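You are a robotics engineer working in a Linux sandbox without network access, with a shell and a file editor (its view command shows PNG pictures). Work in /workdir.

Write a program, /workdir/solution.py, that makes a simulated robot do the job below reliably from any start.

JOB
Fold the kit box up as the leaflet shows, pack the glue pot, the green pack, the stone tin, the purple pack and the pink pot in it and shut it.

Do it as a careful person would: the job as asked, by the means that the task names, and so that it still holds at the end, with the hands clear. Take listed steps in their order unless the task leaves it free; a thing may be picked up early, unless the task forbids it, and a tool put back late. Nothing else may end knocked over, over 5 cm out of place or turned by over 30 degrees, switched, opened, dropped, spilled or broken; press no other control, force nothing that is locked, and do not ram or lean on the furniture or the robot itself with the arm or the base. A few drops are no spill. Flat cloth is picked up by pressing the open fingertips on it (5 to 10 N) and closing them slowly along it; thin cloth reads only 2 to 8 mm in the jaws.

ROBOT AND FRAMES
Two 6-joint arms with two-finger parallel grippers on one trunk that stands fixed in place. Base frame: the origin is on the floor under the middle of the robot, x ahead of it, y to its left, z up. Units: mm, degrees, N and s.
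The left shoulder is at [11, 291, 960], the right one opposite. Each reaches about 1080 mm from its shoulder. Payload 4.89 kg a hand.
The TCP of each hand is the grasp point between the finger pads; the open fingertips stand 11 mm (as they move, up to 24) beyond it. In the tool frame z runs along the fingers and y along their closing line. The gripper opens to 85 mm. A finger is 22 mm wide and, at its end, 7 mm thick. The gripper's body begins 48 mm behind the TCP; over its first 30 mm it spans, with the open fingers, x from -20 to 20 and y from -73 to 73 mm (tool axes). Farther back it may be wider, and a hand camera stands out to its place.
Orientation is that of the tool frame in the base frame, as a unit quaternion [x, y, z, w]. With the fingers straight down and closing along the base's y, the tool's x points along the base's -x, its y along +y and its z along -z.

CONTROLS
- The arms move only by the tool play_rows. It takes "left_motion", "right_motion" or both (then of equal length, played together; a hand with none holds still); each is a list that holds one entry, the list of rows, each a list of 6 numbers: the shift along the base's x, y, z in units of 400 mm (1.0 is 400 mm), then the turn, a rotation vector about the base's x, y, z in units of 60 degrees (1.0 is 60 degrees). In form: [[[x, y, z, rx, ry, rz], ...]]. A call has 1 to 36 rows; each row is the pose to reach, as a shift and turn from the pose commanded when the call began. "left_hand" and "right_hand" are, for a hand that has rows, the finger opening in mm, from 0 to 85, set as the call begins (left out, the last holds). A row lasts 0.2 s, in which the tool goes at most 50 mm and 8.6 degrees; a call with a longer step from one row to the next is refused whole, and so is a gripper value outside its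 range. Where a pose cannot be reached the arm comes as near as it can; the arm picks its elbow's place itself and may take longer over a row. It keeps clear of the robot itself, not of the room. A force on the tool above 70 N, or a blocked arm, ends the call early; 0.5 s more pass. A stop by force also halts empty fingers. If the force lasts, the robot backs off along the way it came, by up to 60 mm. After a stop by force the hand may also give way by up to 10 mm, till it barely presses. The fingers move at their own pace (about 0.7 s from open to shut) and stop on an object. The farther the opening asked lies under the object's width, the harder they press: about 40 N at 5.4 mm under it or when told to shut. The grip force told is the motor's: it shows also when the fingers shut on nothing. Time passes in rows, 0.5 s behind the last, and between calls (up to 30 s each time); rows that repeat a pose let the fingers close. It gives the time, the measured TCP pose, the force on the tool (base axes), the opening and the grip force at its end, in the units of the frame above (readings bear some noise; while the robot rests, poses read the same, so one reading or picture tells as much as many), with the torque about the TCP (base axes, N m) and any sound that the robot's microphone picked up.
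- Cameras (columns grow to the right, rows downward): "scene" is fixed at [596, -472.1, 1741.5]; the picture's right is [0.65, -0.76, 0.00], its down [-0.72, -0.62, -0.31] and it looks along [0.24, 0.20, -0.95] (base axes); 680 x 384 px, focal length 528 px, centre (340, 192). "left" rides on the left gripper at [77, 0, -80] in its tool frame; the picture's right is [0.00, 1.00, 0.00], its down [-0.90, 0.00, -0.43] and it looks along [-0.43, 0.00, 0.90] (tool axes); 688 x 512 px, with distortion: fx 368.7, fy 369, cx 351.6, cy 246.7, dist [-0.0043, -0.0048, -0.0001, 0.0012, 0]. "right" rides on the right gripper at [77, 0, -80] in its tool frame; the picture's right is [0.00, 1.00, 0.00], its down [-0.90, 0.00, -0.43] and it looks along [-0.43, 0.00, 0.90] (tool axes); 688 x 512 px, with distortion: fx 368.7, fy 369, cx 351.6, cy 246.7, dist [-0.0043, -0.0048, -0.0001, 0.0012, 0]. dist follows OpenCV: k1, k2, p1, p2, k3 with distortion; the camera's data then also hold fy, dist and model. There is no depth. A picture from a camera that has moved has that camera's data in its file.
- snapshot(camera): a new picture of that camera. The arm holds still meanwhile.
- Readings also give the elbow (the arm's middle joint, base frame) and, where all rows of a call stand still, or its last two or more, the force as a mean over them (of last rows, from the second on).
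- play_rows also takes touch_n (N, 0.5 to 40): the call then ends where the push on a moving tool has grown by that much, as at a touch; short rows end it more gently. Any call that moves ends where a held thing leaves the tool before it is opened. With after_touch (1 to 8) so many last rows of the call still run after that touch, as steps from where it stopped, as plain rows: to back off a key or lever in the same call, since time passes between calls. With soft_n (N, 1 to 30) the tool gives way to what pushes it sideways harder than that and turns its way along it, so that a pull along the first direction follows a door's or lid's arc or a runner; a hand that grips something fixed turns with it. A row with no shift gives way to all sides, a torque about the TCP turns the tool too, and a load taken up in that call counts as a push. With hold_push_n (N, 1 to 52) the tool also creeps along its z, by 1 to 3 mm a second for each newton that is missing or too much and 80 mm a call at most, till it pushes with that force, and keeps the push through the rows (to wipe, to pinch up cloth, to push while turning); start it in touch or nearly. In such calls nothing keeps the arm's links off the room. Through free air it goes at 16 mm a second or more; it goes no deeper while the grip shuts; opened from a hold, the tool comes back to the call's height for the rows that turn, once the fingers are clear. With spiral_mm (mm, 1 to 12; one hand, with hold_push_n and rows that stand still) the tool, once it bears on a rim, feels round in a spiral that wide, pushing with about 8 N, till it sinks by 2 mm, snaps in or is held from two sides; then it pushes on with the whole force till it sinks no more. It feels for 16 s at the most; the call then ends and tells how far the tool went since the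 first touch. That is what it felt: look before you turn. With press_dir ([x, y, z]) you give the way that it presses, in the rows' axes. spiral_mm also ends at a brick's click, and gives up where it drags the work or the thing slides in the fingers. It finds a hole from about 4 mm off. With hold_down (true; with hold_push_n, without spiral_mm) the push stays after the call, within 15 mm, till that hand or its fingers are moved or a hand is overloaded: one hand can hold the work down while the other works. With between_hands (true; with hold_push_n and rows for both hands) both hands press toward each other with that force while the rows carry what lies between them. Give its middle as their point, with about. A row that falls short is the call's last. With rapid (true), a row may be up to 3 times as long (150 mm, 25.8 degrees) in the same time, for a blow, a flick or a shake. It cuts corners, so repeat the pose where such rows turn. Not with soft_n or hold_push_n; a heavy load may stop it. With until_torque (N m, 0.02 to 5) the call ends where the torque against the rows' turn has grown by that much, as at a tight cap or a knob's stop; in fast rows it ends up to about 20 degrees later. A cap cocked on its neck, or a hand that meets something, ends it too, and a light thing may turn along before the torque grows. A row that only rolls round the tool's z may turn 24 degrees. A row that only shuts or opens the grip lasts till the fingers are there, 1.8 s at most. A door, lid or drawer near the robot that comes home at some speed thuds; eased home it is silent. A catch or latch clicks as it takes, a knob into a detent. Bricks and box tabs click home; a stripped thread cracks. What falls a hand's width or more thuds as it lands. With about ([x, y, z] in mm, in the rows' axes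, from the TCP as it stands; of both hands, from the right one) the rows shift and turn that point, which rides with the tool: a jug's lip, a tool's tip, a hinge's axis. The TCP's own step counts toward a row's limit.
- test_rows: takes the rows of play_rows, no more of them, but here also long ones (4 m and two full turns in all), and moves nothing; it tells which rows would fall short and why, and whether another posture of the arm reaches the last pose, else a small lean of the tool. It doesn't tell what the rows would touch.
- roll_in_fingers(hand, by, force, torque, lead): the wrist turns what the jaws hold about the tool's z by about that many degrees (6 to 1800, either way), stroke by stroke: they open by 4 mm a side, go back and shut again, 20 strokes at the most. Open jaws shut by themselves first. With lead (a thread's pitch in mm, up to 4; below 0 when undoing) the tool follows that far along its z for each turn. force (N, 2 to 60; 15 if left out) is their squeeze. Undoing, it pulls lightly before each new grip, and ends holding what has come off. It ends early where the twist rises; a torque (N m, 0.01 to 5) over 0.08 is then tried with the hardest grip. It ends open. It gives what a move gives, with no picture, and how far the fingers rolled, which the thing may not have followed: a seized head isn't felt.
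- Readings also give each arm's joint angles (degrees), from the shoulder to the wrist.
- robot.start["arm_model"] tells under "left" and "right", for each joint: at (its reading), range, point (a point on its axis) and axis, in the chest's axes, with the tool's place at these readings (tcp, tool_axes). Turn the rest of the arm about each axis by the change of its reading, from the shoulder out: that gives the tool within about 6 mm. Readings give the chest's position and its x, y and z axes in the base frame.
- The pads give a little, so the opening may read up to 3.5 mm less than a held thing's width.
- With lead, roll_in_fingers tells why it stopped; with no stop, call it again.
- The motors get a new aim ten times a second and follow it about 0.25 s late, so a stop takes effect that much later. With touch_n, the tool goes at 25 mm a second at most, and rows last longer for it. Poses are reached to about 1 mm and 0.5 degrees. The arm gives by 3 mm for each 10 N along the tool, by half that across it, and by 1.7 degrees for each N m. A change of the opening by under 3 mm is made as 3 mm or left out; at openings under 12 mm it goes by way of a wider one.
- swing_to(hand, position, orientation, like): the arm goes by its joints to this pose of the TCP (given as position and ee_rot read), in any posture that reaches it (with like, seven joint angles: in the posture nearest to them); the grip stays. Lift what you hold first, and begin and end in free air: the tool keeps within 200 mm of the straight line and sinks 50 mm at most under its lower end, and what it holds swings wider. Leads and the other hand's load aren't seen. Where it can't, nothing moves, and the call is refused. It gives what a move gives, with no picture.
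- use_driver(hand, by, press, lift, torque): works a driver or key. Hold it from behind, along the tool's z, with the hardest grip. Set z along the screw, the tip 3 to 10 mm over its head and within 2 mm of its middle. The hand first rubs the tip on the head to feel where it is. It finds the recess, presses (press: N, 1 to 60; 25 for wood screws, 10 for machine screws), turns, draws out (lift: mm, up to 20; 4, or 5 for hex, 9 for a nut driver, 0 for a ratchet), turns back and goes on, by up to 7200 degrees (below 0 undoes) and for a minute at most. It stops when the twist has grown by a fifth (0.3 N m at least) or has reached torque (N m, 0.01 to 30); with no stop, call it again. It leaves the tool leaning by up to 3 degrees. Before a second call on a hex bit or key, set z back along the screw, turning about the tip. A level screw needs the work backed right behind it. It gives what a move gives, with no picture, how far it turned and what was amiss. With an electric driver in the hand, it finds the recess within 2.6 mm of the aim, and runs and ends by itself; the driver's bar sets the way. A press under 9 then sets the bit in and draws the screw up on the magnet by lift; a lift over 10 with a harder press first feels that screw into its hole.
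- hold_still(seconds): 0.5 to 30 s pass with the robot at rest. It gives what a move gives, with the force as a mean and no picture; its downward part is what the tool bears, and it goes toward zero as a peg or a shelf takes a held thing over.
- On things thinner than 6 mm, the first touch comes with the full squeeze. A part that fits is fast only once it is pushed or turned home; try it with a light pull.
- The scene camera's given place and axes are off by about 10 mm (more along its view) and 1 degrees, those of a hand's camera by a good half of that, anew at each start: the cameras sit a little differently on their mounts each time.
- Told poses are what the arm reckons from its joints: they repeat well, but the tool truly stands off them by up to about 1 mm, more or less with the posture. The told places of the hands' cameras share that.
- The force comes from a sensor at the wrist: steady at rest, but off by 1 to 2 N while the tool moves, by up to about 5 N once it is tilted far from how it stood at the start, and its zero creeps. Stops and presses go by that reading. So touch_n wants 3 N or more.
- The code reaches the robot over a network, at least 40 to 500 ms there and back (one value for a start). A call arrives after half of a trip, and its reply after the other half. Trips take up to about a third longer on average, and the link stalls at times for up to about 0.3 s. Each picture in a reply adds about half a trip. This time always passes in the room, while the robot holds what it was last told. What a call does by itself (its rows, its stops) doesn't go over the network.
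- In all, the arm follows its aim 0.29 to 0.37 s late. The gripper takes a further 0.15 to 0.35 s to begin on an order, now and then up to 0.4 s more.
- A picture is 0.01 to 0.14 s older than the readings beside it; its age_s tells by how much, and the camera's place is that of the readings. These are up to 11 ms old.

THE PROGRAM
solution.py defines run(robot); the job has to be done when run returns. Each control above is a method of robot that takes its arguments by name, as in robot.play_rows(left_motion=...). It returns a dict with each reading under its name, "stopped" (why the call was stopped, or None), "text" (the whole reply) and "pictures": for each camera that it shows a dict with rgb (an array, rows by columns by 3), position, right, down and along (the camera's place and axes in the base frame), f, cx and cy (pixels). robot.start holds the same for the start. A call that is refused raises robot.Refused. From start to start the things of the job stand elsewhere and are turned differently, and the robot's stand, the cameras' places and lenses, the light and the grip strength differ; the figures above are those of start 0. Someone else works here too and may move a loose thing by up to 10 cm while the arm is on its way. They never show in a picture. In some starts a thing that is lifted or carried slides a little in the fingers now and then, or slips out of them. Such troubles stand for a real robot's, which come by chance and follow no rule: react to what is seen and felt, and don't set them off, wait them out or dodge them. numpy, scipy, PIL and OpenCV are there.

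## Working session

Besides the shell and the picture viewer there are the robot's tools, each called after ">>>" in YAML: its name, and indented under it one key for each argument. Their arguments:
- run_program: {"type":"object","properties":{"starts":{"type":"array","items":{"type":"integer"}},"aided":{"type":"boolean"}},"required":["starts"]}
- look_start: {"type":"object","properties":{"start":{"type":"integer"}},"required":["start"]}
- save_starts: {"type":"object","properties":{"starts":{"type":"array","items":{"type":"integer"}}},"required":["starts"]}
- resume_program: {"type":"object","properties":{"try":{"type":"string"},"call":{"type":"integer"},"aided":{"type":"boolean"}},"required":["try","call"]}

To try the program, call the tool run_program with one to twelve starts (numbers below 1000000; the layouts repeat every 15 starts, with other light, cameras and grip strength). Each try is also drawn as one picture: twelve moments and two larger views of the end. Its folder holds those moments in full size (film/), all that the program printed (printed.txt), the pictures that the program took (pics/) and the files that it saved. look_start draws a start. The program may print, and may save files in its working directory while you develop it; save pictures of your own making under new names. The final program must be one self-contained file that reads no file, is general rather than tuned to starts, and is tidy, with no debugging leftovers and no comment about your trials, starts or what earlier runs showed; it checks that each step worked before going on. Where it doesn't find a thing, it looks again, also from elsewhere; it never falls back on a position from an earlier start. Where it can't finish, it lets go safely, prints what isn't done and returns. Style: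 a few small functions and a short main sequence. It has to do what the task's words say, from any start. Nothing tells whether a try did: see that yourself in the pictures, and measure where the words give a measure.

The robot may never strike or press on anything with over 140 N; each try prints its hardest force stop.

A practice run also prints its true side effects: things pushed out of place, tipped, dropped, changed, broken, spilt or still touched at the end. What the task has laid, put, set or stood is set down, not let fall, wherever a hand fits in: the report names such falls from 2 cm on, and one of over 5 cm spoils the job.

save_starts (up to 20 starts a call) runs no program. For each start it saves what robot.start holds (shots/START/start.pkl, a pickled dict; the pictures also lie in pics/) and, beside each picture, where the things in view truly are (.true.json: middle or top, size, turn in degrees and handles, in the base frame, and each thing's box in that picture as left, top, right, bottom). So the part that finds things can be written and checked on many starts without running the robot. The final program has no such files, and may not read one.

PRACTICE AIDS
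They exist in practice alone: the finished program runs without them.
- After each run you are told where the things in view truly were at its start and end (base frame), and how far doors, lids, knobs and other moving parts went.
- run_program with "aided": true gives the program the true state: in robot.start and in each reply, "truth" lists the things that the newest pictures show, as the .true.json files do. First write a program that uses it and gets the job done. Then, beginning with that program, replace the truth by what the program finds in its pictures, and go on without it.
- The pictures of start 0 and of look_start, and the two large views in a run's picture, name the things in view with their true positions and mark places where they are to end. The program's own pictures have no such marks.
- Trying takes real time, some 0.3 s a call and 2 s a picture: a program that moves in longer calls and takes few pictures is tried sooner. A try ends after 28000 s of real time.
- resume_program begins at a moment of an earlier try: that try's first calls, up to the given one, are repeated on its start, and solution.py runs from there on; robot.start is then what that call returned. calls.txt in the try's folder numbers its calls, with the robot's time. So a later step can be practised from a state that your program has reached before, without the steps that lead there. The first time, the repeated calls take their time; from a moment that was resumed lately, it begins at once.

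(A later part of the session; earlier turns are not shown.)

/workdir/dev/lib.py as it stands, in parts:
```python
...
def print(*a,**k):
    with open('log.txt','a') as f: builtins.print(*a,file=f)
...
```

View /tmp/a.png

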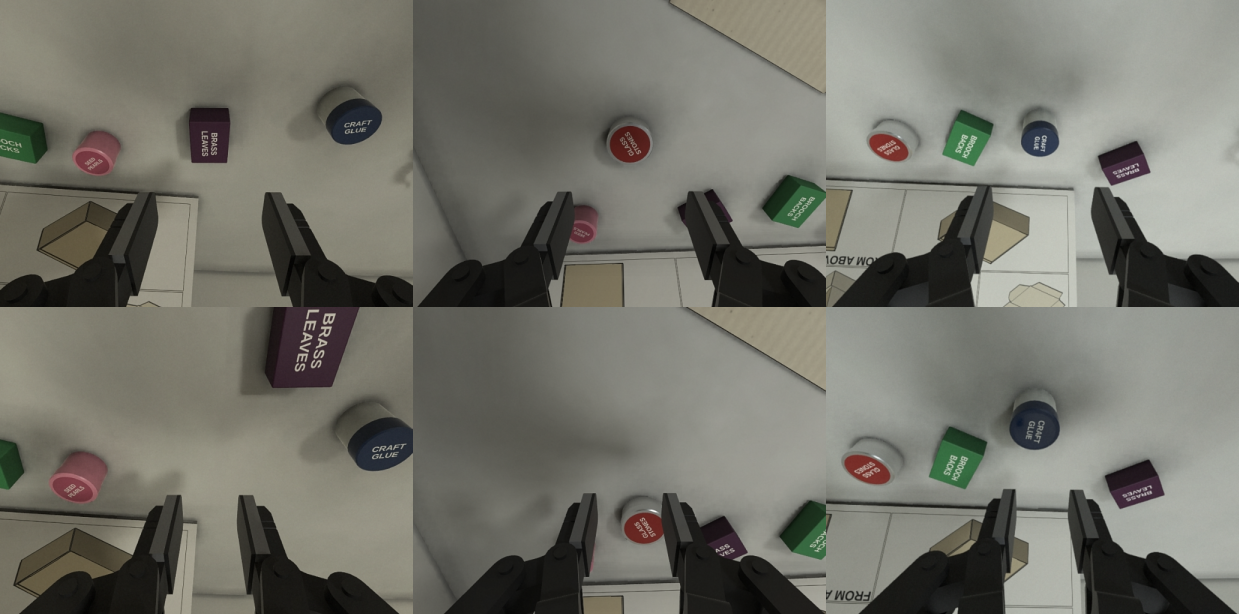

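```bash
cd /workdir && cat dev/main.py
```

```text
import re
from collections import namedtuple
from itertools import product

import cv2
from spy import log
import numpy as np
from scipy.spatial.transform import Rotation as Rot

HANDS = ("left", "right")
TIP = 23.6          # shut fingertips beyond the TCP
HALF = 11.0         # half of a finger's width
SET = 0.6           # share of a fold that a crease keeps
SET_TIME = 7.0


def turn(axis, degrees):
    return Rot.from_euler(axis, degrees, degrees=True)


def attitude(heading, lean=0.0, roll=0.0):
    """Fingers down, their tips swung by `lean` toward `heading`; at roll 0 the camera trails."""
    return turn("z", heading) * turn("y", -lean) * turn("z", roll) * Rot.from_quat([0, 1, 0, 0])


def tip_depth(gap):
    return 10.5 + np.sqrt(57.15 ** 2 - (gap / 2 - 5.5) ** 2) - 43.55


def unit(degrees):
    return np.array([np.cos(np.radians(degrees)), np.sin(np.radians(degrees)), 0.0])


UP = np.array([0.0, 0.0, 1.0])


Item = namedtuple("Item", "name length width height round spot heading")
ITEMS = (Item("glue pot", 34, 34, 33, True, (0, 0), 0),
         Item("green pack", 48, 34, 20, False, (47, 0), 0),
         Item("stone tin", 42, 42, 20, True, (0, -44), -90),
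         Item("purple pack", 44, 32, 22, False, (-47, 0), 0),
         Item("pink pot", 34, 34, 26, True, (0, 42), 90))
SHOULDER = np.array([60.0, -420.0])


def grip_pose(item, place, heading, lean, width):
    """The pose that has the item standing at `place` between the ends of the pads."""
    c, s, _ = unit(lean)
    rot = attitude(heading, lean)
    height = max(5, item.height - 17) + HALF * s + 7 * c
    return place + UP * height - rot.apply([0, 0, tip_depth(width) - 7]), rot


def grip_cost(item, place, grip, others, wall):
    """Low for an upright grip with room round it, endless for one out of reach."""
    heading, lean, width = grip
    tcp, rot = grip_pose(item, place, *grip)
    wrist = tcp - rot.apply([0, 0, 242])
    if np.linalg.norm(wrist[:2] - SHOULDER) > 914 - 115 * (1 - unit(lean)[0]) or wrist[1] < wall + 190:
        return np.inf
    hand = tcp + rot.apply([(x, y * (width / 2 + 18), 15) for x in (-HALF, HALF) for y in (-1, 1)] + [(95, 0, -85)])
    room = min((np.linalg.norm(point[:2] - at[:2]) - np.hypot(other.length, 0 if other.round else other.width) / 2
                for other, (at, _) in others.items() for point in hand if point[2] < at[2] + other.height + 15), default=99)
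    return lean + abs(heading) / 20 + 4 * max(0, 8 - room)


def plan_grip(item, place, yaw, others, wall):
    """The best heading, lean and width; a pack may be taken askew, since the jaws square it up."""
    if item.round:
        ways = [(heading, item.width, 0) for heading in range(-90, 91, 10)]
    else:
        ways = [((yaw + turned + 90) % 180 - 90 + askew, width, abs(askew))
                for turned, width in ((0, item.width), (90, item.length)) for askew in range(-30, 31, 10)]
    return min((grip_cost(item, place, (heading, lean, width), others, wall) + askew, (heading, lean, width))
               for (heading, width, askew), lean in product(ways, range(0, 46, 3)))


def view(target, heading=0, lean=-10, distance=380):
    """The pose from which the hand's camera has the target in the middle of its free field."""
    rot = attitude(heading, lean)
    return target - rot.apply(np.array([-0.24, 0, 0.97]) * distance + (77, 0, -80)), rot


class Frame:
    def __init__(self, x, y, z, yaw):
        self.origin, self.yaw, self.rot = np.array([x, y, z], float), yaw, turn("z", yaw)

    def point(self, local):
        return self.origin + self.rot.apply(local)

    def pose(self, local, rot, offset=(0, 0, TIP)):
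        rot = self.rot * rot
        return self.point(local) - rot.apply(offset), rot


class Arms:
    def __init__(self, robot):
        self.robot, self.state = robot, robot.start
        self.aim = {hand: self.pose(hand) for hand in HANDS}

    def pose(self, hand):
        return np.array(self.state[hand + "_position"], float), Rot.from_quat(self.state[hand + "_ee_rot"])

    def force(self, hand):
        return np.array(self.state[hand + "_force"], float)

    def gap(self, hand):
        return self.state[hand + "_finger_gap"]

    def move(self, hand, *poses, step=40.0, gap=None, rest=0):
        path = [self.aim[hand]]
        for place, rot in poses:
            start, start_rot = path[-1]
            swing = (rot * start_rot.inv()).as_rotvec()
            count = int(max(np.linalg.norm(place - start) / step, np.linalg.norm(swing) / 0.135)) + 1
            path += [(start + (place - start) * k, Rot.from_rotvec(swing * k) * start_rot)
                     for k in np.arange(1, count + 1) / count]
        path = path[1:] + path[-1:] * rest
        for first in range(0, len(path), 36):
            part = path[first:first + 36]
            start, start_rot = self.aim[hand]
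            rows = [[*((place - start) / 400).tolist(), *((rot * start_rot.inv()).as_rotvec(degrees=True) / 60).tolist()]
                    for place, rot in part]
            order = {hand + "_motion": [rows]}
            if gap is not None and first == 0:
                order[hand + "_hand"] = float(gap)
            self.state = self.robot.play_rows(**order)
            self.aim[hand] = part[-1]
            why = self.state["stopped"]
            if any("out of reach" in key for key in self.state):
                why = "out of reach"
            if why:
                self.aim = {each: self.pose(each) for each in HANDS}
                if "left the tool" not in why:
                    raise RuntimeError(why)
                row = re.search(r"row (\d+)", why)
                return self.move(hand, *path[first + (int(row[1]) - 1 if row else len(part) - 1):], step=step)

    def shift(self, hand, by, **how):
        place, rot = self.aim[hand]
        self.move(hand, (place + by, rot), **how)

    def grip(self, hand, gap):
        self.move(hand, gap=gap, rest=5)

    def wait(self, seconds):
        self.state = self.robot.hold_still(seconds=seconds)

    def downward(self, hand):
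        """The way to press so that the arm's give does not drag the work sideways."""
        back = self.aim[hand][0] * (-1, -1, 0) + (60, 420 if hand == "left" else -420, 0)
        way = 0.16 * back / np.linalg.norm(back) - UP
        return way / np.linalg.norm(way)

    def press(self, hand, newtons):
        """Press down and keep pressing while the other hand works."""
        self.state = self.robot.play_rows(**{hand + "_motion": [[[0.0] * 6] * 8]}, hold_push_n=newtons, hold_down=True,
                                          press_dir=self.downward(hand).tolist())

    def let_up(self, hand):
        self.shift(hand, -45 * self.downward(hand), step=8, rest=1)
        self.aim[hand] = self.pose(hand)[0], self.aim[hand][1]

    def travel(self, hand, pose, height, gap=None):
        """Rise to `height`, cross over and stop above the pose."""
        place, rot = self.aim[hand]
        self.move(hand, (np.array([*place[:2], max(place[2], height)]), rot),
                  (np.array([*pose[0][:2], max(pose[0][2], height)]), pose[1]), gap=gap)


class Job:
    def __init__(self, robot):
        self.arms = Arms(robot)
        self.box = None

    def look(self):
        pass

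    def reach(self, hand, pose, gap=0, above=15.0, height=100):
        self.arms.travel(hand, pose, self.box.origin[2] + height, gap)
        self.arms.move(hand, (pose[0] + UP * above, pose[1]))

    def hold(self, hand, spot, rot, newtons=45, gap=0):
        lean = np.abs(rot.apply([1, 0, 0])[2])
        pose = self.box.pose([*spot, 2 + HALF * lean], rot, (0, 0, tip_depth(gap)))
        self.reach(hand, pose, gap)
        self.arms.move(hand, pose, step=6)
        self.arms.press(hand, newtons)

    def park(self, hand):
        home = (np.array([560, 110 if hand == "left" else -380, self.box.origin[2] + 200.0]), attitude(0))
        self.arms.travel(hand, home, self.box.origin[2] + 130)

    def slide_box(self, hand, x, y):
        pose = self.box.pose([0, 0, 2], attitude(0), (0, 0, tip_depth(70)))
        self.reach(hand, pose, 70)
        self.arms.move(hand, (pose[0] - UP * 8, pose[1]), step=5, rest=1)
        place, rot = self.arms.aim[hand]
        back = turn("z", -self.box.yaw)
        goal = np.array([x, y, self.box.origin[2]])
        self.arms.move(hand, (place + goal - self.box.origin, back * rot), step=6)
        self.arms.shift(hand, UP * 20, step=5, gap=85)

    def on_flap(self, flap, rot, u, z):
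        """The pose that has the finger's leading edge `u` outside the flap's hinge and `z` over the table."""
        hinge, out, _ = flap
        lead = (-HALF * np.sign(rot.apply([1, 0, 0]) @ out), 0, TIP)
        return self.box.pose(np.array([*hinge, 0]) + out * u + UP * z, rot, lead)

    def pry(self, hand, flap, rot, angle=45):
        """Catch the edge of a flap that lies on the table and lift it by friction."""
        length, out = flap[2], self.box.rot.apply(flap[1])
        for squeeze in (15, 18, 21, 24):
            self.reach(hand, self.on_flap(flap, rot, length + 8, 0), height=50)
            self.arms.move(hand, self.on_flap(flap, rot, length + 8, -2), step=5)
            for radius in length - np.arange(2, 14, 2):
                self.arms.move(hand, self.on_flap(flap, rot, radius, -2), step=4, rest=1)
                if self.arms.force(hand) @ out > 6:
                    break
            radius -= (squeeze - self.arms.force(hand) @ out) / 3
            arc = [(radius - a / 15) * unit(a) for a in (0, 3, 6, 10, 14, 19, 24, 30, 37, angle)]
            self.arms.move(hand, *[self.on_flap(flap, rot, u, z - 2) for u, z, _ in arc], rest=10)
            caught = self.arms.force(hand) @ (out + UP) > 5
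            u, z, _ = (length + 10) * unit(angle)
            self.arms.move(hand, self.on_flap(flap, rot, u, z), self.on_flap(flap, rot, length + 10, z), step=8)
            if caught:
                return
        raise RuntimeError("pry")

    def crease(self, hand, flap, rot, angle, start=17, inset=12, clear=8):
        length = flap[2]

        def at(a):
            c, s, _ = unit(a)
            if a < 90:
                return self.on_flap(flap, rot, length * c + s - 2 * c, length * s - inset)
            return self.on_flap(flap, rot, (length - inset) * c + s, 1 + (length - inset) * s - c)

        self.arms.move(hand, self.on_flap(flap, rot, length + clear, 30), self.on_flap(flap, rot, length + clear, 3), step=12)
        self.arms.move(hand, *[at(a) for a in np.linspace(start, angle, 24)])
        self.arms.wait(SET_TIME)
        self.arms.move(hand, *[at(a) for a in np.linspace(angle, angle * SET - 25, 8)])

    def fold_ear(self, hand, sx, sy, rot, angle):
        corner = np.array([86 * sx, 77.5 * sy, 22])
        axes = rot.as_matrix()

        def at(a, radius=42):
            c, s, _ = unit(a)
            along, push = np.array([-sx * s, sy * c, 0]), np.array([-sx * c, -sy * s, 0])
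            x, y = np.abs(push @ axes[:, :2])
            return self.box.pose(corner + along * radius - push * (1 + max(11 * x + 6.5 * y, 7.5 * x + 13 * y)), rot)

        self.reach(hand, at(-55), above=45)
        self.arms.move(hand, at(-55), step=12)
        self.arms.move(hand, *[at(a) for a in np.linspace(-45, angle, 28)])
        self.arms.wait(SET_TIME)
        self.arms.move(hand, *[at(a) for a in np.linspace(angle, angle * SET - 15, 8)])
        self.arms.shift(hand, UP * 50, step=15)

    def sides(self):
        rot = attitude(0)
        for sx in (1, -1):
            self.look()
            self.hold("left", (-22 * sx, 20), attitude(-90, 28))
            out = unit(90 - 90 * sx)
            self.pry("right", ((86 * sx, 20), out, 51.5), rot)
            self.look()
            self.crease("right", ((86 * sx, -45), out, 51.5), rot, 158)
            self.look()
            self.arms.let_up("left")
            self.arms.travel("right", self.box.pose((0, -150, 100), rot), 860)

    def back_ears(self):
        self.look()
        self.hold("left", (0, 35), attitude(-90, 28))
        for sx in (1, -1):
            self.fold_ear("right", sx, -1, attitude(0), 145)
            self.look()
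        self.arms.let_up("left")
        self.park("left")

    def front_ears(self):
        self.look()
        self.hold("right", (0, -35), attitude(90, 25))
        for sx in (1, -1):
            self.fold_ear("left", sx, 1, attitude(-90, 8), 145)
            self.look()

    def front_wall(self):
        rot, out = attitude(-90), unit(90)
        inner, wall = ((0, 137), out, 53), ((0, 80.5), out, 59.5)
        self.pry("left", inner, rot)
        self.look()
        self.crease("left", inner, rot, 150)
        self.look()
        self.arms.shift("left", np.array([0, 15, 0]))
        self.pry("left", wall, rot)
        self.look()
        self.crease("left", wall, rot, 88)
        self.look()
        self.arms.shift("left", np.array([0, 20, 10]))

    def lock_front(self):
        def at(u, z, lean, gap=32):
            rot = attitude(-90, lean, 90)
            side = np.sign(rot.apply([0, 1, 0])[1])
            return self.box.pose((-35, 80.5 + u, z), rot, (0, side * gap / 2, tip_depth(gap)))

        self.reach("left", at(65, 38, 50), gap=32, above=30, height=120)
        self.arms.move("left", at(65, 38, 50), at(30, 38, 50), at(1, 41, 50), at(1, 41, 25), at(1, 41, 0), at(1, 18, 0), step=6)
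        for gap, z in ((24, 15), (17, 13), (8.5, 12)):
            self.arms.move("left", at(1, z, 0, gap), gap=gap, rest=6)
        self.look()
        self.arms.let_up("right")
        rot = attitude(180, 30, -90)
        top = self.box.pose((62, 77, 60), rot)
        self.arms.move("right", self.box.pose((62, 0, 90), rot), (top[0] + UP * 12, rot))
        self.arms.move("right", top, step=5)
        self.arms.press("right", 35)
        self.look()
        self.arms.let_up("right")
        self.arms.move("right", self.box.pose((62, -60, 110), rot))
        self.arms.grip("left", 25)
        self.arms.shift("left", UP * 70, step=15)
        self.look()

    def lid_flaps(self):
        self.look()
        self.hold("left", (0, -170), attitude(-90, 20))
        flap = ((0, -285), unit(-90), 44)
        self.pry("right", flap, attitude(90))
        self.crease("right", ((35, -285), *flap[1:]), attitude(90), 108)
        self.look()
        for sx in (1, -1):
            out = unit(90 - 90 * sx)
            self.arms.travel("right", self.box.pose((100 * sx, -280, 70), attitude(0)), 840)
            self.pry("right", ((82 * sx, -200), out, 43), attitude(0))
            self.look()
            self.crease("right", ((82 * sx, -245), out, 43), attitude(0), 165)
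            self.look()
        self.arms.let_up("left")

    def back_wall(self):
        def at(angle):
            c, s, _ = unit(angle)
            return self.box.pose((0, -80 - 205.5 * c, 1 + 205.5 * s), attitude(-90, 0.6 * angle, 90), (0, 0, TIP + 14))

        self.look()
        self.hold("left", (0, 15), attitude(-90, 28))
        self.reach("right", at(0), gap=50, above=45)
        self.arms.move("right", at(0), step=10)
        self.arms.grip("right", 0)
        self.arms.move("right", *[at(a) for a in np.linspace(2, 42, 16)], rest=10)
        self.look()
        self.arms.move("right", *[at(a) for a in np.linspace(42, 22, 6)])
        self.arms.grip("right", 50)
        place, rot = self.arms.aim["right"]
        self.arms.shift("right", rot.apply([0, 0, -50]), step=15)
        self.look()
        self.arms.travel("right", self.box.pose((0, -335, 100), attitude(90)), 900, gap=0)
        self.crease("right", ((0, -80), unit(-90), 206), attitude(90), 91, start=6, clear=40)
        self.look()
        self.arms.let_up("left")

    def shut(self):
        def behind(y, z, lean):
            rot = attitude(90, lean, -90)
            return self.box.pose((0, y, z), rot, (0, 49.5 * np.sign(rot.apply([0, 1, 0])[1]), tip_depth(85)))

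        def on_lid(slope):
            c, s, _ = unit(slope)
            lean = min(35, slope + 15)
            lift = 1 + 7 * max(0, unit(lean - slope)[1])
            reach = 80 + 8 * np.clip(1 - slope / 20, 0, 1)
            return behind(-80 + reach * c - lift * s, 54 + reach * s + lift * c, lean)

        def on_flap(slope, fold):
            y, z, _ = (-80, 54, 0) + 152 * unit(slope) + 26 * unit(slope - fold) + unit(slope - fold + 90)
            return self.box.pose((0, y, z), attitude(-90, 18), (-HALF, 0, TIP))

        def peek():
            self.look()
            self.arms.robot.snapshot(camera="left")

        self.look()
        top = self.box.pose((0, 81.5, 54), attitude(-90, 30))
        self.reach("left", top, height=120)
        self.arms.move("left", top, step=6)
        self.arms.press("left", 15)
        self.arms.move("right", behind(-300, 200, 0), behind(-300, 50, 0), gap=85)
        self.arms.move("right", *[behind(-83 - 206 * unit(a)[0], 206 * unit(a)[1] - 20, max(0, 0.875 * (a - 50))) for a in np.linspace(20, 90, 18)])
        self.look()
        self.arms.move("right", on_lid(90), step=10)
        self.look()
        self.arms.move("right", *[on_lid(a) for a in np.linspace(87, 38, 16)])
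        peek()
        self.arms.let_up("left")
        self.arms.move("left", self.box.pose((0, 125, 80), attitude(-90, 18), (-HALF, 0, TIP)), step=15)
        self.arms.move("right", *[on_lid(a) for a in np.linspace(35, 21, 8)])
        peek()
        self.arms.move("left", *[on_flap(21, a) for a in np.linspace(45, 114, 16)])
        peek()
        self.arms.move("left", *[on_flap(a, 114) for a in np.linspace(20, 15, 6)])
        peek()
        self.arms.move("right", *[on_lid(a) for a in np.linspace(20, 10, 6)])
        peek()
        self.arms.shift("left", self.box.rot.apply([0, 40, 10]), step=6)
        peek()
        self.arms.move("right", *[on_lid(a) for a in np.linspace(9, -5, 8)])
        self.arms.wait(SET_TIME)
        peek()
        self.arms.shift("right", np.array([0, -15, 60]), step=8)
        peek()
        self.arms.wait(20)
        peek()

    def pick(self, item, place, heading, lean, width):
        pose = grip_pose(item, place, heading, lean, width)
        self.arms.travel("right", (pose[0] - pose[1].apply([0, 0, 50]), pose[1]), self.box.origin[2] + 110, width + 18)
        self.arms.move("right", (pose[0] - pose[1].apply([0, 0, 50]), pose[1]))
        self.arms.move("right", pose, step=10, rest=1)
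        self.arms.grip("right", width - 4)
        self.arms.shift("right", pose[1].apply([0, 0, -15]), step=8)

    def put(self, item, place, heading, lean, width):
        pose = grip_pose(item, place, heading, lean, width)
        place, rot = self.arms.aim["right"]
        self.arms.shift("right", rot.apply([0, 0, -50]))
        self.arms.move("right", (self.box.point((175, -35, 95)), rot))
        self.arms.travel("right", pose, pose[0][2] + 70)
        self.arms.move("right", (pose[0] + UP * 8, pose[1]), step=12)
        self.arms.move("right", (pose[0] - UP, pose[1]), step=3, rest=1)
        self.arms.grip("right", width + 12)
        self.arms.shift("right", UP * 70, step=15)

    def pack(self):
        self.park("left")
        self.arms.travel("right", self.box.pose((150, -300, 200), attitude(0)), 950)
        left = list(ITEMS)
        for item in ITEMS:
            self.look()
            seen = {each: self.find(each) for each in left}
            heading, lean, width = plan_grip(item, seen, -590)
            log(item.name, heading, lean, width)
            self.pick(item, seen[item][0], heading, lean, width)
            self.put(item, self.box.point((*item.spot, 2)), self.box.yaw + item.heading, lean, width)
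            self.arms.robot.snapshot(camera="right")
            log(self.find(item))
            left.remove(item)
            self.arms.move("right", self.box.pose((175, -35, 110), attitude(0)))
        self.arms.travel("right", self.box.pose((0, -330, 200), attitude(0)), 970)
```

```bash
cd /workdir && cat solution.py && cat dev/aid.py dev/spy.py dev/viz.py dev/mont.py dev/lg.sh
```

```text
import sys; sys.path.insert(0,'/workdir/dev')
import main, aid, pickle, time
from main import *
from spy import *
main.Job.look=aid.truth_look; main.Job.find=aid.truth_find
def run(robot):
    try: go(robot)
    except Exception:
        import traceback; log('ERR',traceback.format_exc())
def go(robot):
    r=Spy(robot); j=main.Job(r); A=j.arms; data=[]
    def shot(tag,cam='right'):
        s=r.snapshot(camera=cam); data.append((tag,s['pictures'][cam],dict(r.truth),{k:A.state[k] for k in ('right_position','right_ee_rot')}))
        pickle.dump(data,open('data.pkl','wb'))
    log('T',time.time())
    A.move('left',(np.array([560,300,980.]),attitude(0)))
    for t,h,l,d in (((750,-220,740),0,-10,430),((750,-250,740),-60,15,400),((750,-280,740),50,5,380),((750,-200,740),0,25,300),((730,40,740),0,10,400)):
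        A.move('right',view(np.array(t,float),h,l,d),rest=1); shot('cal')
    j.look(); dy=r.truth['brown tray']['centre'][1]-153
    j.slide_box('right',697,-210+dy)
    A.travel('right',view(np.array([697,-280+dy,740.])),900); A.move('right',view(np.array([697,-280+dy,740.])),rest=1); shot('flat')
    for t,h,l in (((950,-100+dy,740),10,15),((950,-350+dy,740),0,10)):
        A.move('right',view(np.array(t,float),h,l),rest=1); shot('items')
    for item in ITEMS:
        seen={e:j.find(e) for e in ITEMS}; place,yaw=seen.pop(item)
        cost,g=plan_grip(item,place,yaw,seen,-590+dy); log(item.name,place,yaw,cost,g)
        pose=grip_pose(item,place,*g)
        hov=(pose[0]-pose[1].apply([0,0,90]),pose[1])
        A.travel('right',hov,850,g[2]+22); A.move('right',hov,rest=1); shot(item.name)
        p2,y2=j.find(item)
        if np.linalg.norm(p2-place)>3:
            log('MOVED',p2,y2); place,yaw=p2,y2; cost,g=plan_grip(item,place,yaw,seen,-590+dy); pose=grip_pose(item,place,*g)
            A.move('right',(pose[0]-pose[1].apply([0,0,90]),pose[1]),gap=g[2]+22)
        try:
            A.move('right',(pose[0]-pose[1].apply([0,0,30]),pose[1]),step=20); A.move('right',pose,step=10,rest=1); A.grip('right',g[2]-4)
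            up=pose[0]-pose[1].apply([0,0,60])
            A.move('right',(up,pose[1]),step=12); A.move('right',(up+[-100,0,10],pose[1]),(up,pose[1]),step=25); shot('held')
            log('held',r.truth[item.name]['centre'],r.truth[item.name]['yaw'],r.truth[item.name]['tilt'])
            A.move('right',pose,step=8,rest=1); A.grip('right',g[2]+14); A.move('right',hov,step=20)
        except RuntimeError as e: log('ERR',e); A.grip('right',70); A.shift('right',np.array([-30,0,60.]))
    log('T',time.time())
import numpy as np, main
from spy import *
def truth_look(self):
    r=self.arms.robot; r.snapshot(camera='scene')
    b=r.truth['kit box']; c=np.array(b['centre'][:2]); yaw=b['yaw']%360-180
    P=[(0,0)];Q=[c]
    for n,l,flat in (('front wall',(0,80.5),None),('back wall',(0,-80),None),('left side',(86,0),None),('right side',(-86,0),None),('lid',(0,-133),'back wall'),('lid flap',(0,-285),'lid')):
        t=r.now.get('kit box '+n)
        if t and abs(t['pivot'][2]-741)<2: P.append(l);Q.append(t['pivot'][:2])
    P=np.array(P)@[1,1j]; Q=np.array(Q)@[1,1j]
    if len(P)>2: yaw=np.degrees(np.angle(np.sum((Q-Q.mean())*np.conj(P-P.mean()))))
    o=Q.mean()-P.mean()*np.exp(1j*np.radians(yaw))
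    self.box=main.Frame(o.real,o.imag,740,yaw); log('look',f1([o.real,o.imag,yaw]),r.state())

def truth_find(self,item):
    t=self.arms.robot.truth[item.name]
    return np.array([*t['centre'][:2],740.]),t['yaw']
"""dev wrapper: logs calls, clearances and truth"""
import numpy as np, builtins, json, pickle
from kin import *
SH={'right side':'RS','left side':'LS','right front ear':'RF','left front ear':'LF','right back ear':'RB','left back ear':'LB','front wall':'FW','wall top':'WT','inner wall':'IW','back wall':'BW','lid':'LID','lid flap':'FL','right lid wing':'RW','left lid wing':'LW'}
def log(*a):
    with open('log.txt','a') as f: builtins.print(*a,file=f)
def f1(v): return '['+' '.join(f'{x:.1f}' for x in v)+']'
class Spy:
    def __init__(s,robot,check=True):
        s.r=robot; s.start=robot.start; s.Refused=robot.Refused; s.last=robot.start; s.truth={}; s.now={}; s.n=0; s.K=load(7); s.check=check; s.shown=''
        s.upd(robot.start)
    def upd(s,r):
        s.now={t['name']:t for t in r.get('truth') or []}; s.truth.update(s.now)
    def ang(s,k): return s.truth['kit box '+{v:k for k,v in SH.items()}[k]]['now']
    def state(s):
        b=s.now.get('kit box')
        return ' '.join(f"{v}={s.now['kit box '+k]['now']:.0f}" for k,v in SH.items() if 'kit box '+k in s.now and abs(s.now['kit box '+k]['now'])>1.5)+(f" @{b['centre'][0]:.0f},{b['centre'][1]:.0f},{b['centre'][2]:.0f},{b['yaw']%360-180:.0f},t{b['tilt']}" if b else '')
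    def clear(s,kw):
        l=s.last; out=[]; n=max(len(kw.get(h+'_motion',[[]])[0]) for h in ('left','right'))
        q={h:np.array(l[h+'_joint angles'])[IDX] for h in s.K}; m=[999,999,999]
        for i in sorted(set(list(range(2,n,3))+[n-1])):
            S={}
            for h in s.K:
                if h+'_motion' in kw:
                    row=np.array(kw[h+'_motion'][0][i]); p=np.array(l[h+'_position'])+row[:3]*400; R=Rot.from_rotvec(row[3:]*60,degrees=True)*Rot.from_quat(l[h+'_ee_rot'])
                    q[h],e=s.K[h].ik(p,R.as_matrix(),q[h],25)
                    if e>2: out.append(f'IK!{h}{e:.0f}')
                S[h]=arm_spheres(s.K[h],q[h],kw.get(h+'_hand',l[h+'_finger_gap']))
            a,b=np.vstack(S['left']),np.vstack(S['right'])
            m[0]=min(m[0],gapd(a,b)); m[1]=min(m[1],(b[:,1]-b[:,3]).min()+590)
        if m[0]<25: out.append(f'ARMS{m[0]:.0f}')
        if m[1]<25: out.append(f'WALL{m[1]:.0f}')
        return ' '.join(sorted(set(out)))
    def __getattr__(s,name):
        def call(**kw):
            c=s.clear(kw) if name=='play_rows' and s.check else ''
            r=getattr(s.r,name)(**kw); s.upd(r); s.n+=1
            if 'time' in r:
                s.last=r
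                odd=[f'{k}: {v}'[:140] for k,v in r.items() if not k.startswith('stopped') and not any(k.endswith(e) for e in ('position','ee_rot','force','torque','gap','angles','elbow','axes','text','time','truth','pictures',' of','pressing with'))]
                hs=[h for h in ('left','right') if h+'_motion' in kw] or ['left','right']
                st=s.state(); 
                log(f"{s.n} {r['time']:.0f}s",*[f"{h[0].upper()}{f1(r[h+'_position'])} F{f1(r[h+'_force'])} g{r[h+'_finger_gap']:.0f}" for h in hs],(r['stopped'] or '')[:60],*odd,c,'|',st if st!=s.shown else ''); s.shown=st
            return r
        return call
import numpy as np, cv2, json, glob
def loadpic(f):
    c=json.load(open(f.replace('.png','.json'))); c['rgb']=cv2.imread(f)[:,:,::-1].copy()
    for k in ('position','right','down','along'): c[k]=np.array(c[k],float)
    return c
def project(c,P):
    d=np.asarray(P,float)-np.asarray(c['position'])
    z=d@np.asarray(c['along']); x=d@np.asarray(c['right'])/z; y=d@np.asarray(c['down'])/z
    if 'dist' in c:
        k1,k2,p1,p2,k3=c['dist']; r=np.minimum(x*x+y*y,3); g=1+r*(k1+r*(k2+r*k3))
        x,y=x*g+2*p1*x*y+p2*(r+2*x*x), y*g+p1*(r+2*y*y)+2*p2*x*y
    uv=np.stack([c['cx']+c['f']*x,c['cy']+c.get('fy',c['f'])*y],-1)
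    uv[z<=0]=-1e4
    return uv
def ortho(c,org,yaw,xr,yr,z,s=2):
    # image: columns = -Y, rows = -X
    X,Y=np.meshgrid(np.arange(xr[1],xr[0],-1/s),np.arange(yr[1],yr[0],-1/s),indexing='ij')
    a=np.radians(yaw)
    P=np.stack([org[0]+X*np.cos(a)-Y*np.sin(a),org[1]+X*np.sin(a)+Y*np.cos(a),np.full_like(X,z)],-1)
    uv=project(c,P).astype(np.float32)
    return cv2.remap(c['rgb'],uv[...,0],uv[...,1],cv2.INTER_CUBIC)
import sys,cv2,glob,numpy as np
# usage: mont.py run pattern first last cols scale
run,pat=sys.argv[1:3]; a,b,cols=map(int,sys.argv[3:6]); sc=float(sys.argv[6]) if len(sys.argv)>6 else 1
d=glob.glob(f'/workdir/runs/{run}*')[0]
f=sorted(x for p in pat.split(',') for x in glob.glob(f'{d}/pics/*{p}.png'))
f=f[a:b] if b else f[a:]
ims=[]
for x in f:
    im=cv2.imread(x)
    if 'scene' not in x: im=im[::-1,::-1]
    o=np.zeros((512 if pat!='scene' else 384,688,3),np.uint8); o[:im.shape[0],:im.shape[1]]=im
    o=cv2.resize(o,None,fx=sc,fy=sc,interpolation=cv2.INTER_CUBIC if sc>1 else cv2.INTER_AREA)
    cv2.putText(o,x.split('/')[-1][:-4],(5,18),0,.6,(0,255,255),2); ims.append(o)
while len(ims)%cols: ims.append(ims[0]*0)
cv2.imwrite(sys.argv[7] if len(sys.argv)>7 else '/tmp/a.png',np.vstack([np.hstack(ims[i:i+cols]) for i in range(0,len(ims),cols)]))
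#!/bin/bash
# short log of a run
cat /workdir/runs/$1*/log.txt | cut -c1-220 | grep -v -E "^(look|left_|right_|chest|time)" | grep -v -E "g[0-9]+ +\| $" | sed 's/,741,\([-0-9]*\),t0/,\1/; s/RS=90 //; s/LS=90 //; s/RF=90 //; s/LF=90 //;s/FW=90 //'
```

```bash
cd /workdir && cat > dev/data.py <<'E'
import pickle, glob, numpy as np, cv2
def load(s,run='035'): return pickle.load(open(f'/workdir/runs/{run}_start{s}/data.pkl','rb'))
STARTS=(15,17,18,19,20,23,25,29)
def mont(ims,cols,f='/tmp/a.png',sc=1):
    h=max(i.shape[0] for i in ims); w=max(i.shape[1] for i in ims); o=[]
    for i in ims:
        if i.ndim==2: i=np.dstack([i]*3)
        a=np.zeros((h,w,3),np.uint8); a[:i.shape[0],:i.shape[1]]=np.clip(i,0,255); o.append(a)
    while len(o)%cols: o.append(o[0]*0)
    m=np.vstack([np.hstack(o[i:i+cols]) for i in range(0,len(o),cols)])
    if sc!=1: m=cv2.resize(m,None,fx=sc,fy=sc,interpolation=cv2.INTER_AREA if sc<1 else cv2.INTER_CUBIC)
    cv2.imwrite(f,m[:,:,::-1])
E
cd dev && python3 -c "
from data import *
d=load(15)
mont([x[1]['rgb'] for x in d[:8]],3,sc=0.8)
for x in d[:8]: print(x[0],np.round(x[1]['position']),x[1].keys())
for k,v in d[0][2].items(): print(k,v)
" | cut -c1-330
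```

```text
cal [ 721. -220. 1169.] dict_keys(['position', 'right', 'down', 'along', 'f', 'cx', 'cy', 'fy', 'dist', 'model', 'age_s', 'rgb'])
cal [ 654.  -83. 1090.] dict_keys(['position', 'right', 'down', 'along', 'f', 'cx', 'cy', 'fy', 'dist', 'model', 'age_s', 'rgb'])
cal [ 670. -374. 1100.] dict_keys(['position', 'right', 'down', 'along', 'f', 'cx', 'cy', 'fy', 'dist', 'model', 'age_s', 'rgb'])
cal [ 562. -200.  973.] dict_keys(['position', 'right', 'down', 'along', 'f', 'cx', 'cy', 'fy', 'dist', 'model', 'age_s', 'rgb'])
cal [ 568.   41. 1106.] dict_keys(['position', 'right', 'down', 'along', 'f', 'cx', 'cy', 'fy', 'dist', 'model', 'age_s', 'rgb'])
flat [ 670. -280. 1119.] dict_keys(['position', 'right', 'down', 'along', 'f', 'cx', 'cy', 'fy', 'dist', 'model', 'age_s', 'rgb'])
items [ 769. -132. 1073.] dict_keys(['position', 'right', 'down', 'along', 'f', 'cx', 'cy', 'fy', 'dist', 'model', 'age_s', 'rgb'])
items [ 796. -350. 1087.] dict_keys(['position', 'right', 'down', 'along', 'f', 'cx', 'cy', 'fy', 'dist', 'model', 'age_s', 'rgb'])
kit box {'name': 'kit box', 'centre': [731.0, -222.0, 741.0], 'size': [172.0, 161.0, 2.0], 'yaw': -167.0, 'tilt': 0, 'foot_top_z': [740.0, 742.0]}
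glue pot {'name': 'glue pot', 'centre': [976.0, -88.0, 756.0], 'size': [34.0, 34.0, 33.0], 'yaw': 174.0, 'tilt': 0, 'foot_top_z': [740.0, 773.0]}
kit box inside {'name': 'kit box inside', 'top': [731.0, -224.0, 742.0], 'size': [146.0, 126.0], 'yaw': -167.0}
green pack {'name': 'green pack', 'centre': [1012.0, -204.0, 750.0], 'size': [48.0, 34.0, 20.0], 'yaw': -21.0, 'tilt': 0, 'foot_top_z': [740.0, 760.0]}
stone tin {'name': 'stone tin', 'centre': [952.0, -333.0, 750.0], 'size': [42.0, 42.0, 20.0], 'yaw': -36.0, 'tilt': 0, 'foot_top_z': [740.0, 760.0]}
purple pack {'name': 'purple pack', 'centre': [1007.0, -447.0, 751.0], 'size': [44.0, 32.0, 22.0], 'yaw': -92.0, 'tilt': 0, 'foot_top_z': [740.0, 762.0]}
pink pot {'name': 'pink pot', 'centre': [1024.0, -365.0, 753.0], 'size': [34.0, 34.0, 26.0], 'yaw': -96.0, 'tilt': 0, 'foot_top_z': [740.0, 766.0]}
brown tray {'name': 'brown tray', 'centre': [730.0, 153.0, 751.0], 'size': [184.0, 184.0, 22.0], 'yaw': -90.0, 'tilt': 0, 'foot_top_z': [740.0, 762.0]}
kit box inner wall {'name': 'kit box inner wall', 'centre': [693.0, -62.0, 741.0], 'handles': [[689.0, -44.0, 741.0]], 'moves': 'turns', 'axis': [0.97, 0.23, 0.0], 'pivot': [699.0, -87.0, 741.0], 'now': -0.0, 'shut_open': [90.0, 0.0]}
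kit box wall top {'name': 'kit box wall top', 'centre': [700.0, -90.0, 741.0], 'moves': 'turns', 'axis': [0.97, 0.23, 0.0], 'pivot': [700.0, -93.0, 741.0], 'now': -0.0, 'shut_open': [90.0, 0.0]}
kit box front wall {'name': 'kit box front wall', 'centre': [706.0, -118.0, 741.0], 'moves': 'turns', 'axis': [0.97, 0.23, 0.0], 'pivot': [712.0, -144.0, 741.0], 'now': -0.0, 'shut_open': [90.0, 0.0]}
kit box right front ear {'name': 'kit box right front ear', 'centre': [597.0, -144.0, 741.0], 'handles': [[596.0, -121.0, 741.0]], 'moves': 'turns', 'axis': [0.97, 0.23, 0.0], 'pivot': [603.0, -172.0, 741.0], 'now': -0.0, 'shut_open': [90.0, 0.0]}
kit box left front ear {'name': 'kit box left front ear', 'centre': [816.0, -92.0, 741.0], 'handles': [[800.0, -73.0, 741.0]], 'moves': 'turns', 'axis': [0.97, 0.23, 0.0], 'pivot': [823.0, -121.0, 741.0], 'now': -0.0, 'shut_open': [90.0, 0.0]}
ring stand {'name': 'ring stand', 'centre': [757.0, 296.0, 763.0], 'size': [236.0, 42.0, 46.0], 'yaw': 0.0, 'tilt': 0, 'foot_top_z': [740.0, 786.0]}
kit box right back ear {'name': 'kit box right back ear', 'centre': [646.0, -351.0, 741.0], 'handles': [[655.0, -372.0, 741.0]], 'moves': 'turns', 'axis': [-0.97, -0.23, 0.0], 'pivot': [638.0, -324.0, 741.0], 'now': 0.0, 'shut_open': [90.0, 0.0]}
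kit box right side {'name': 'kit box right side', 'centre': [621.0, -248.0, 741.0], 'moves': 'turns', 'axis': [-0.23, 0.97, 0.0], 'pivot': [647.0, -242.0, 741.0], 'now': 0.0, 'shut_open': [90.0, 0.0]}
kit box right lid wing {'name': 'kit box right lid wing', 'centre': [679.0, -453.0, 741.0], 'handles': [[666.0, -469.0, 741.0]], 'moves': 'turns', 'axis': [-0.23, 0.97, 0.0], 'pivot': [699.0, -445.0, 741.0], 'now': 0.0, 'shut_open': [90.0, 0.0]}
door {'name': 'door', 'centre': [50.0, -622.0, 999.0], 'handles': [[-222.0, -542.0, 978.0]], 'moves': 'turns', 'axis': [0.0, 0.0, -1.0], 'pivot': [442.0, -598.0, 1000.0], 'now': 0.0, 'shut_open': [0.0, 100.0]}
kit box left side {'name': 'kit box left side', 'centre': [841.0, -196.0, 741.0], 'moves': 'turns', 'axis': [0.23, -0.97, 0.0], 'pivot': [815.0, -202.0, 741.0], 'now': -0.0, 'shut_open': [90.0, 0.0]}
kit box back wall {'name': 'kit box back wall', 'centre': [755.0, -326.0, 741.0], 'moves': 'turns', 'axis': [-0.97, -0.23, 0.0], 'pivot': [749.0, -301.0, 741.0], 'now': -0.0, 'shut_open': [90.0, 0.0]}
kit box left back ear {'name': 'kit box left back ear', 'centre': [865.0, -300.0, 741.0], 'handles': [[859.0, -324.0, 741.0]], 'moves': 'turns', 'axis': [-0.97, -0.23, 0.0], 'pivot': [859.0, -272.0, 741.0], 'now': 0.0, 'shut_open': [90.0, 0.0]}
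```

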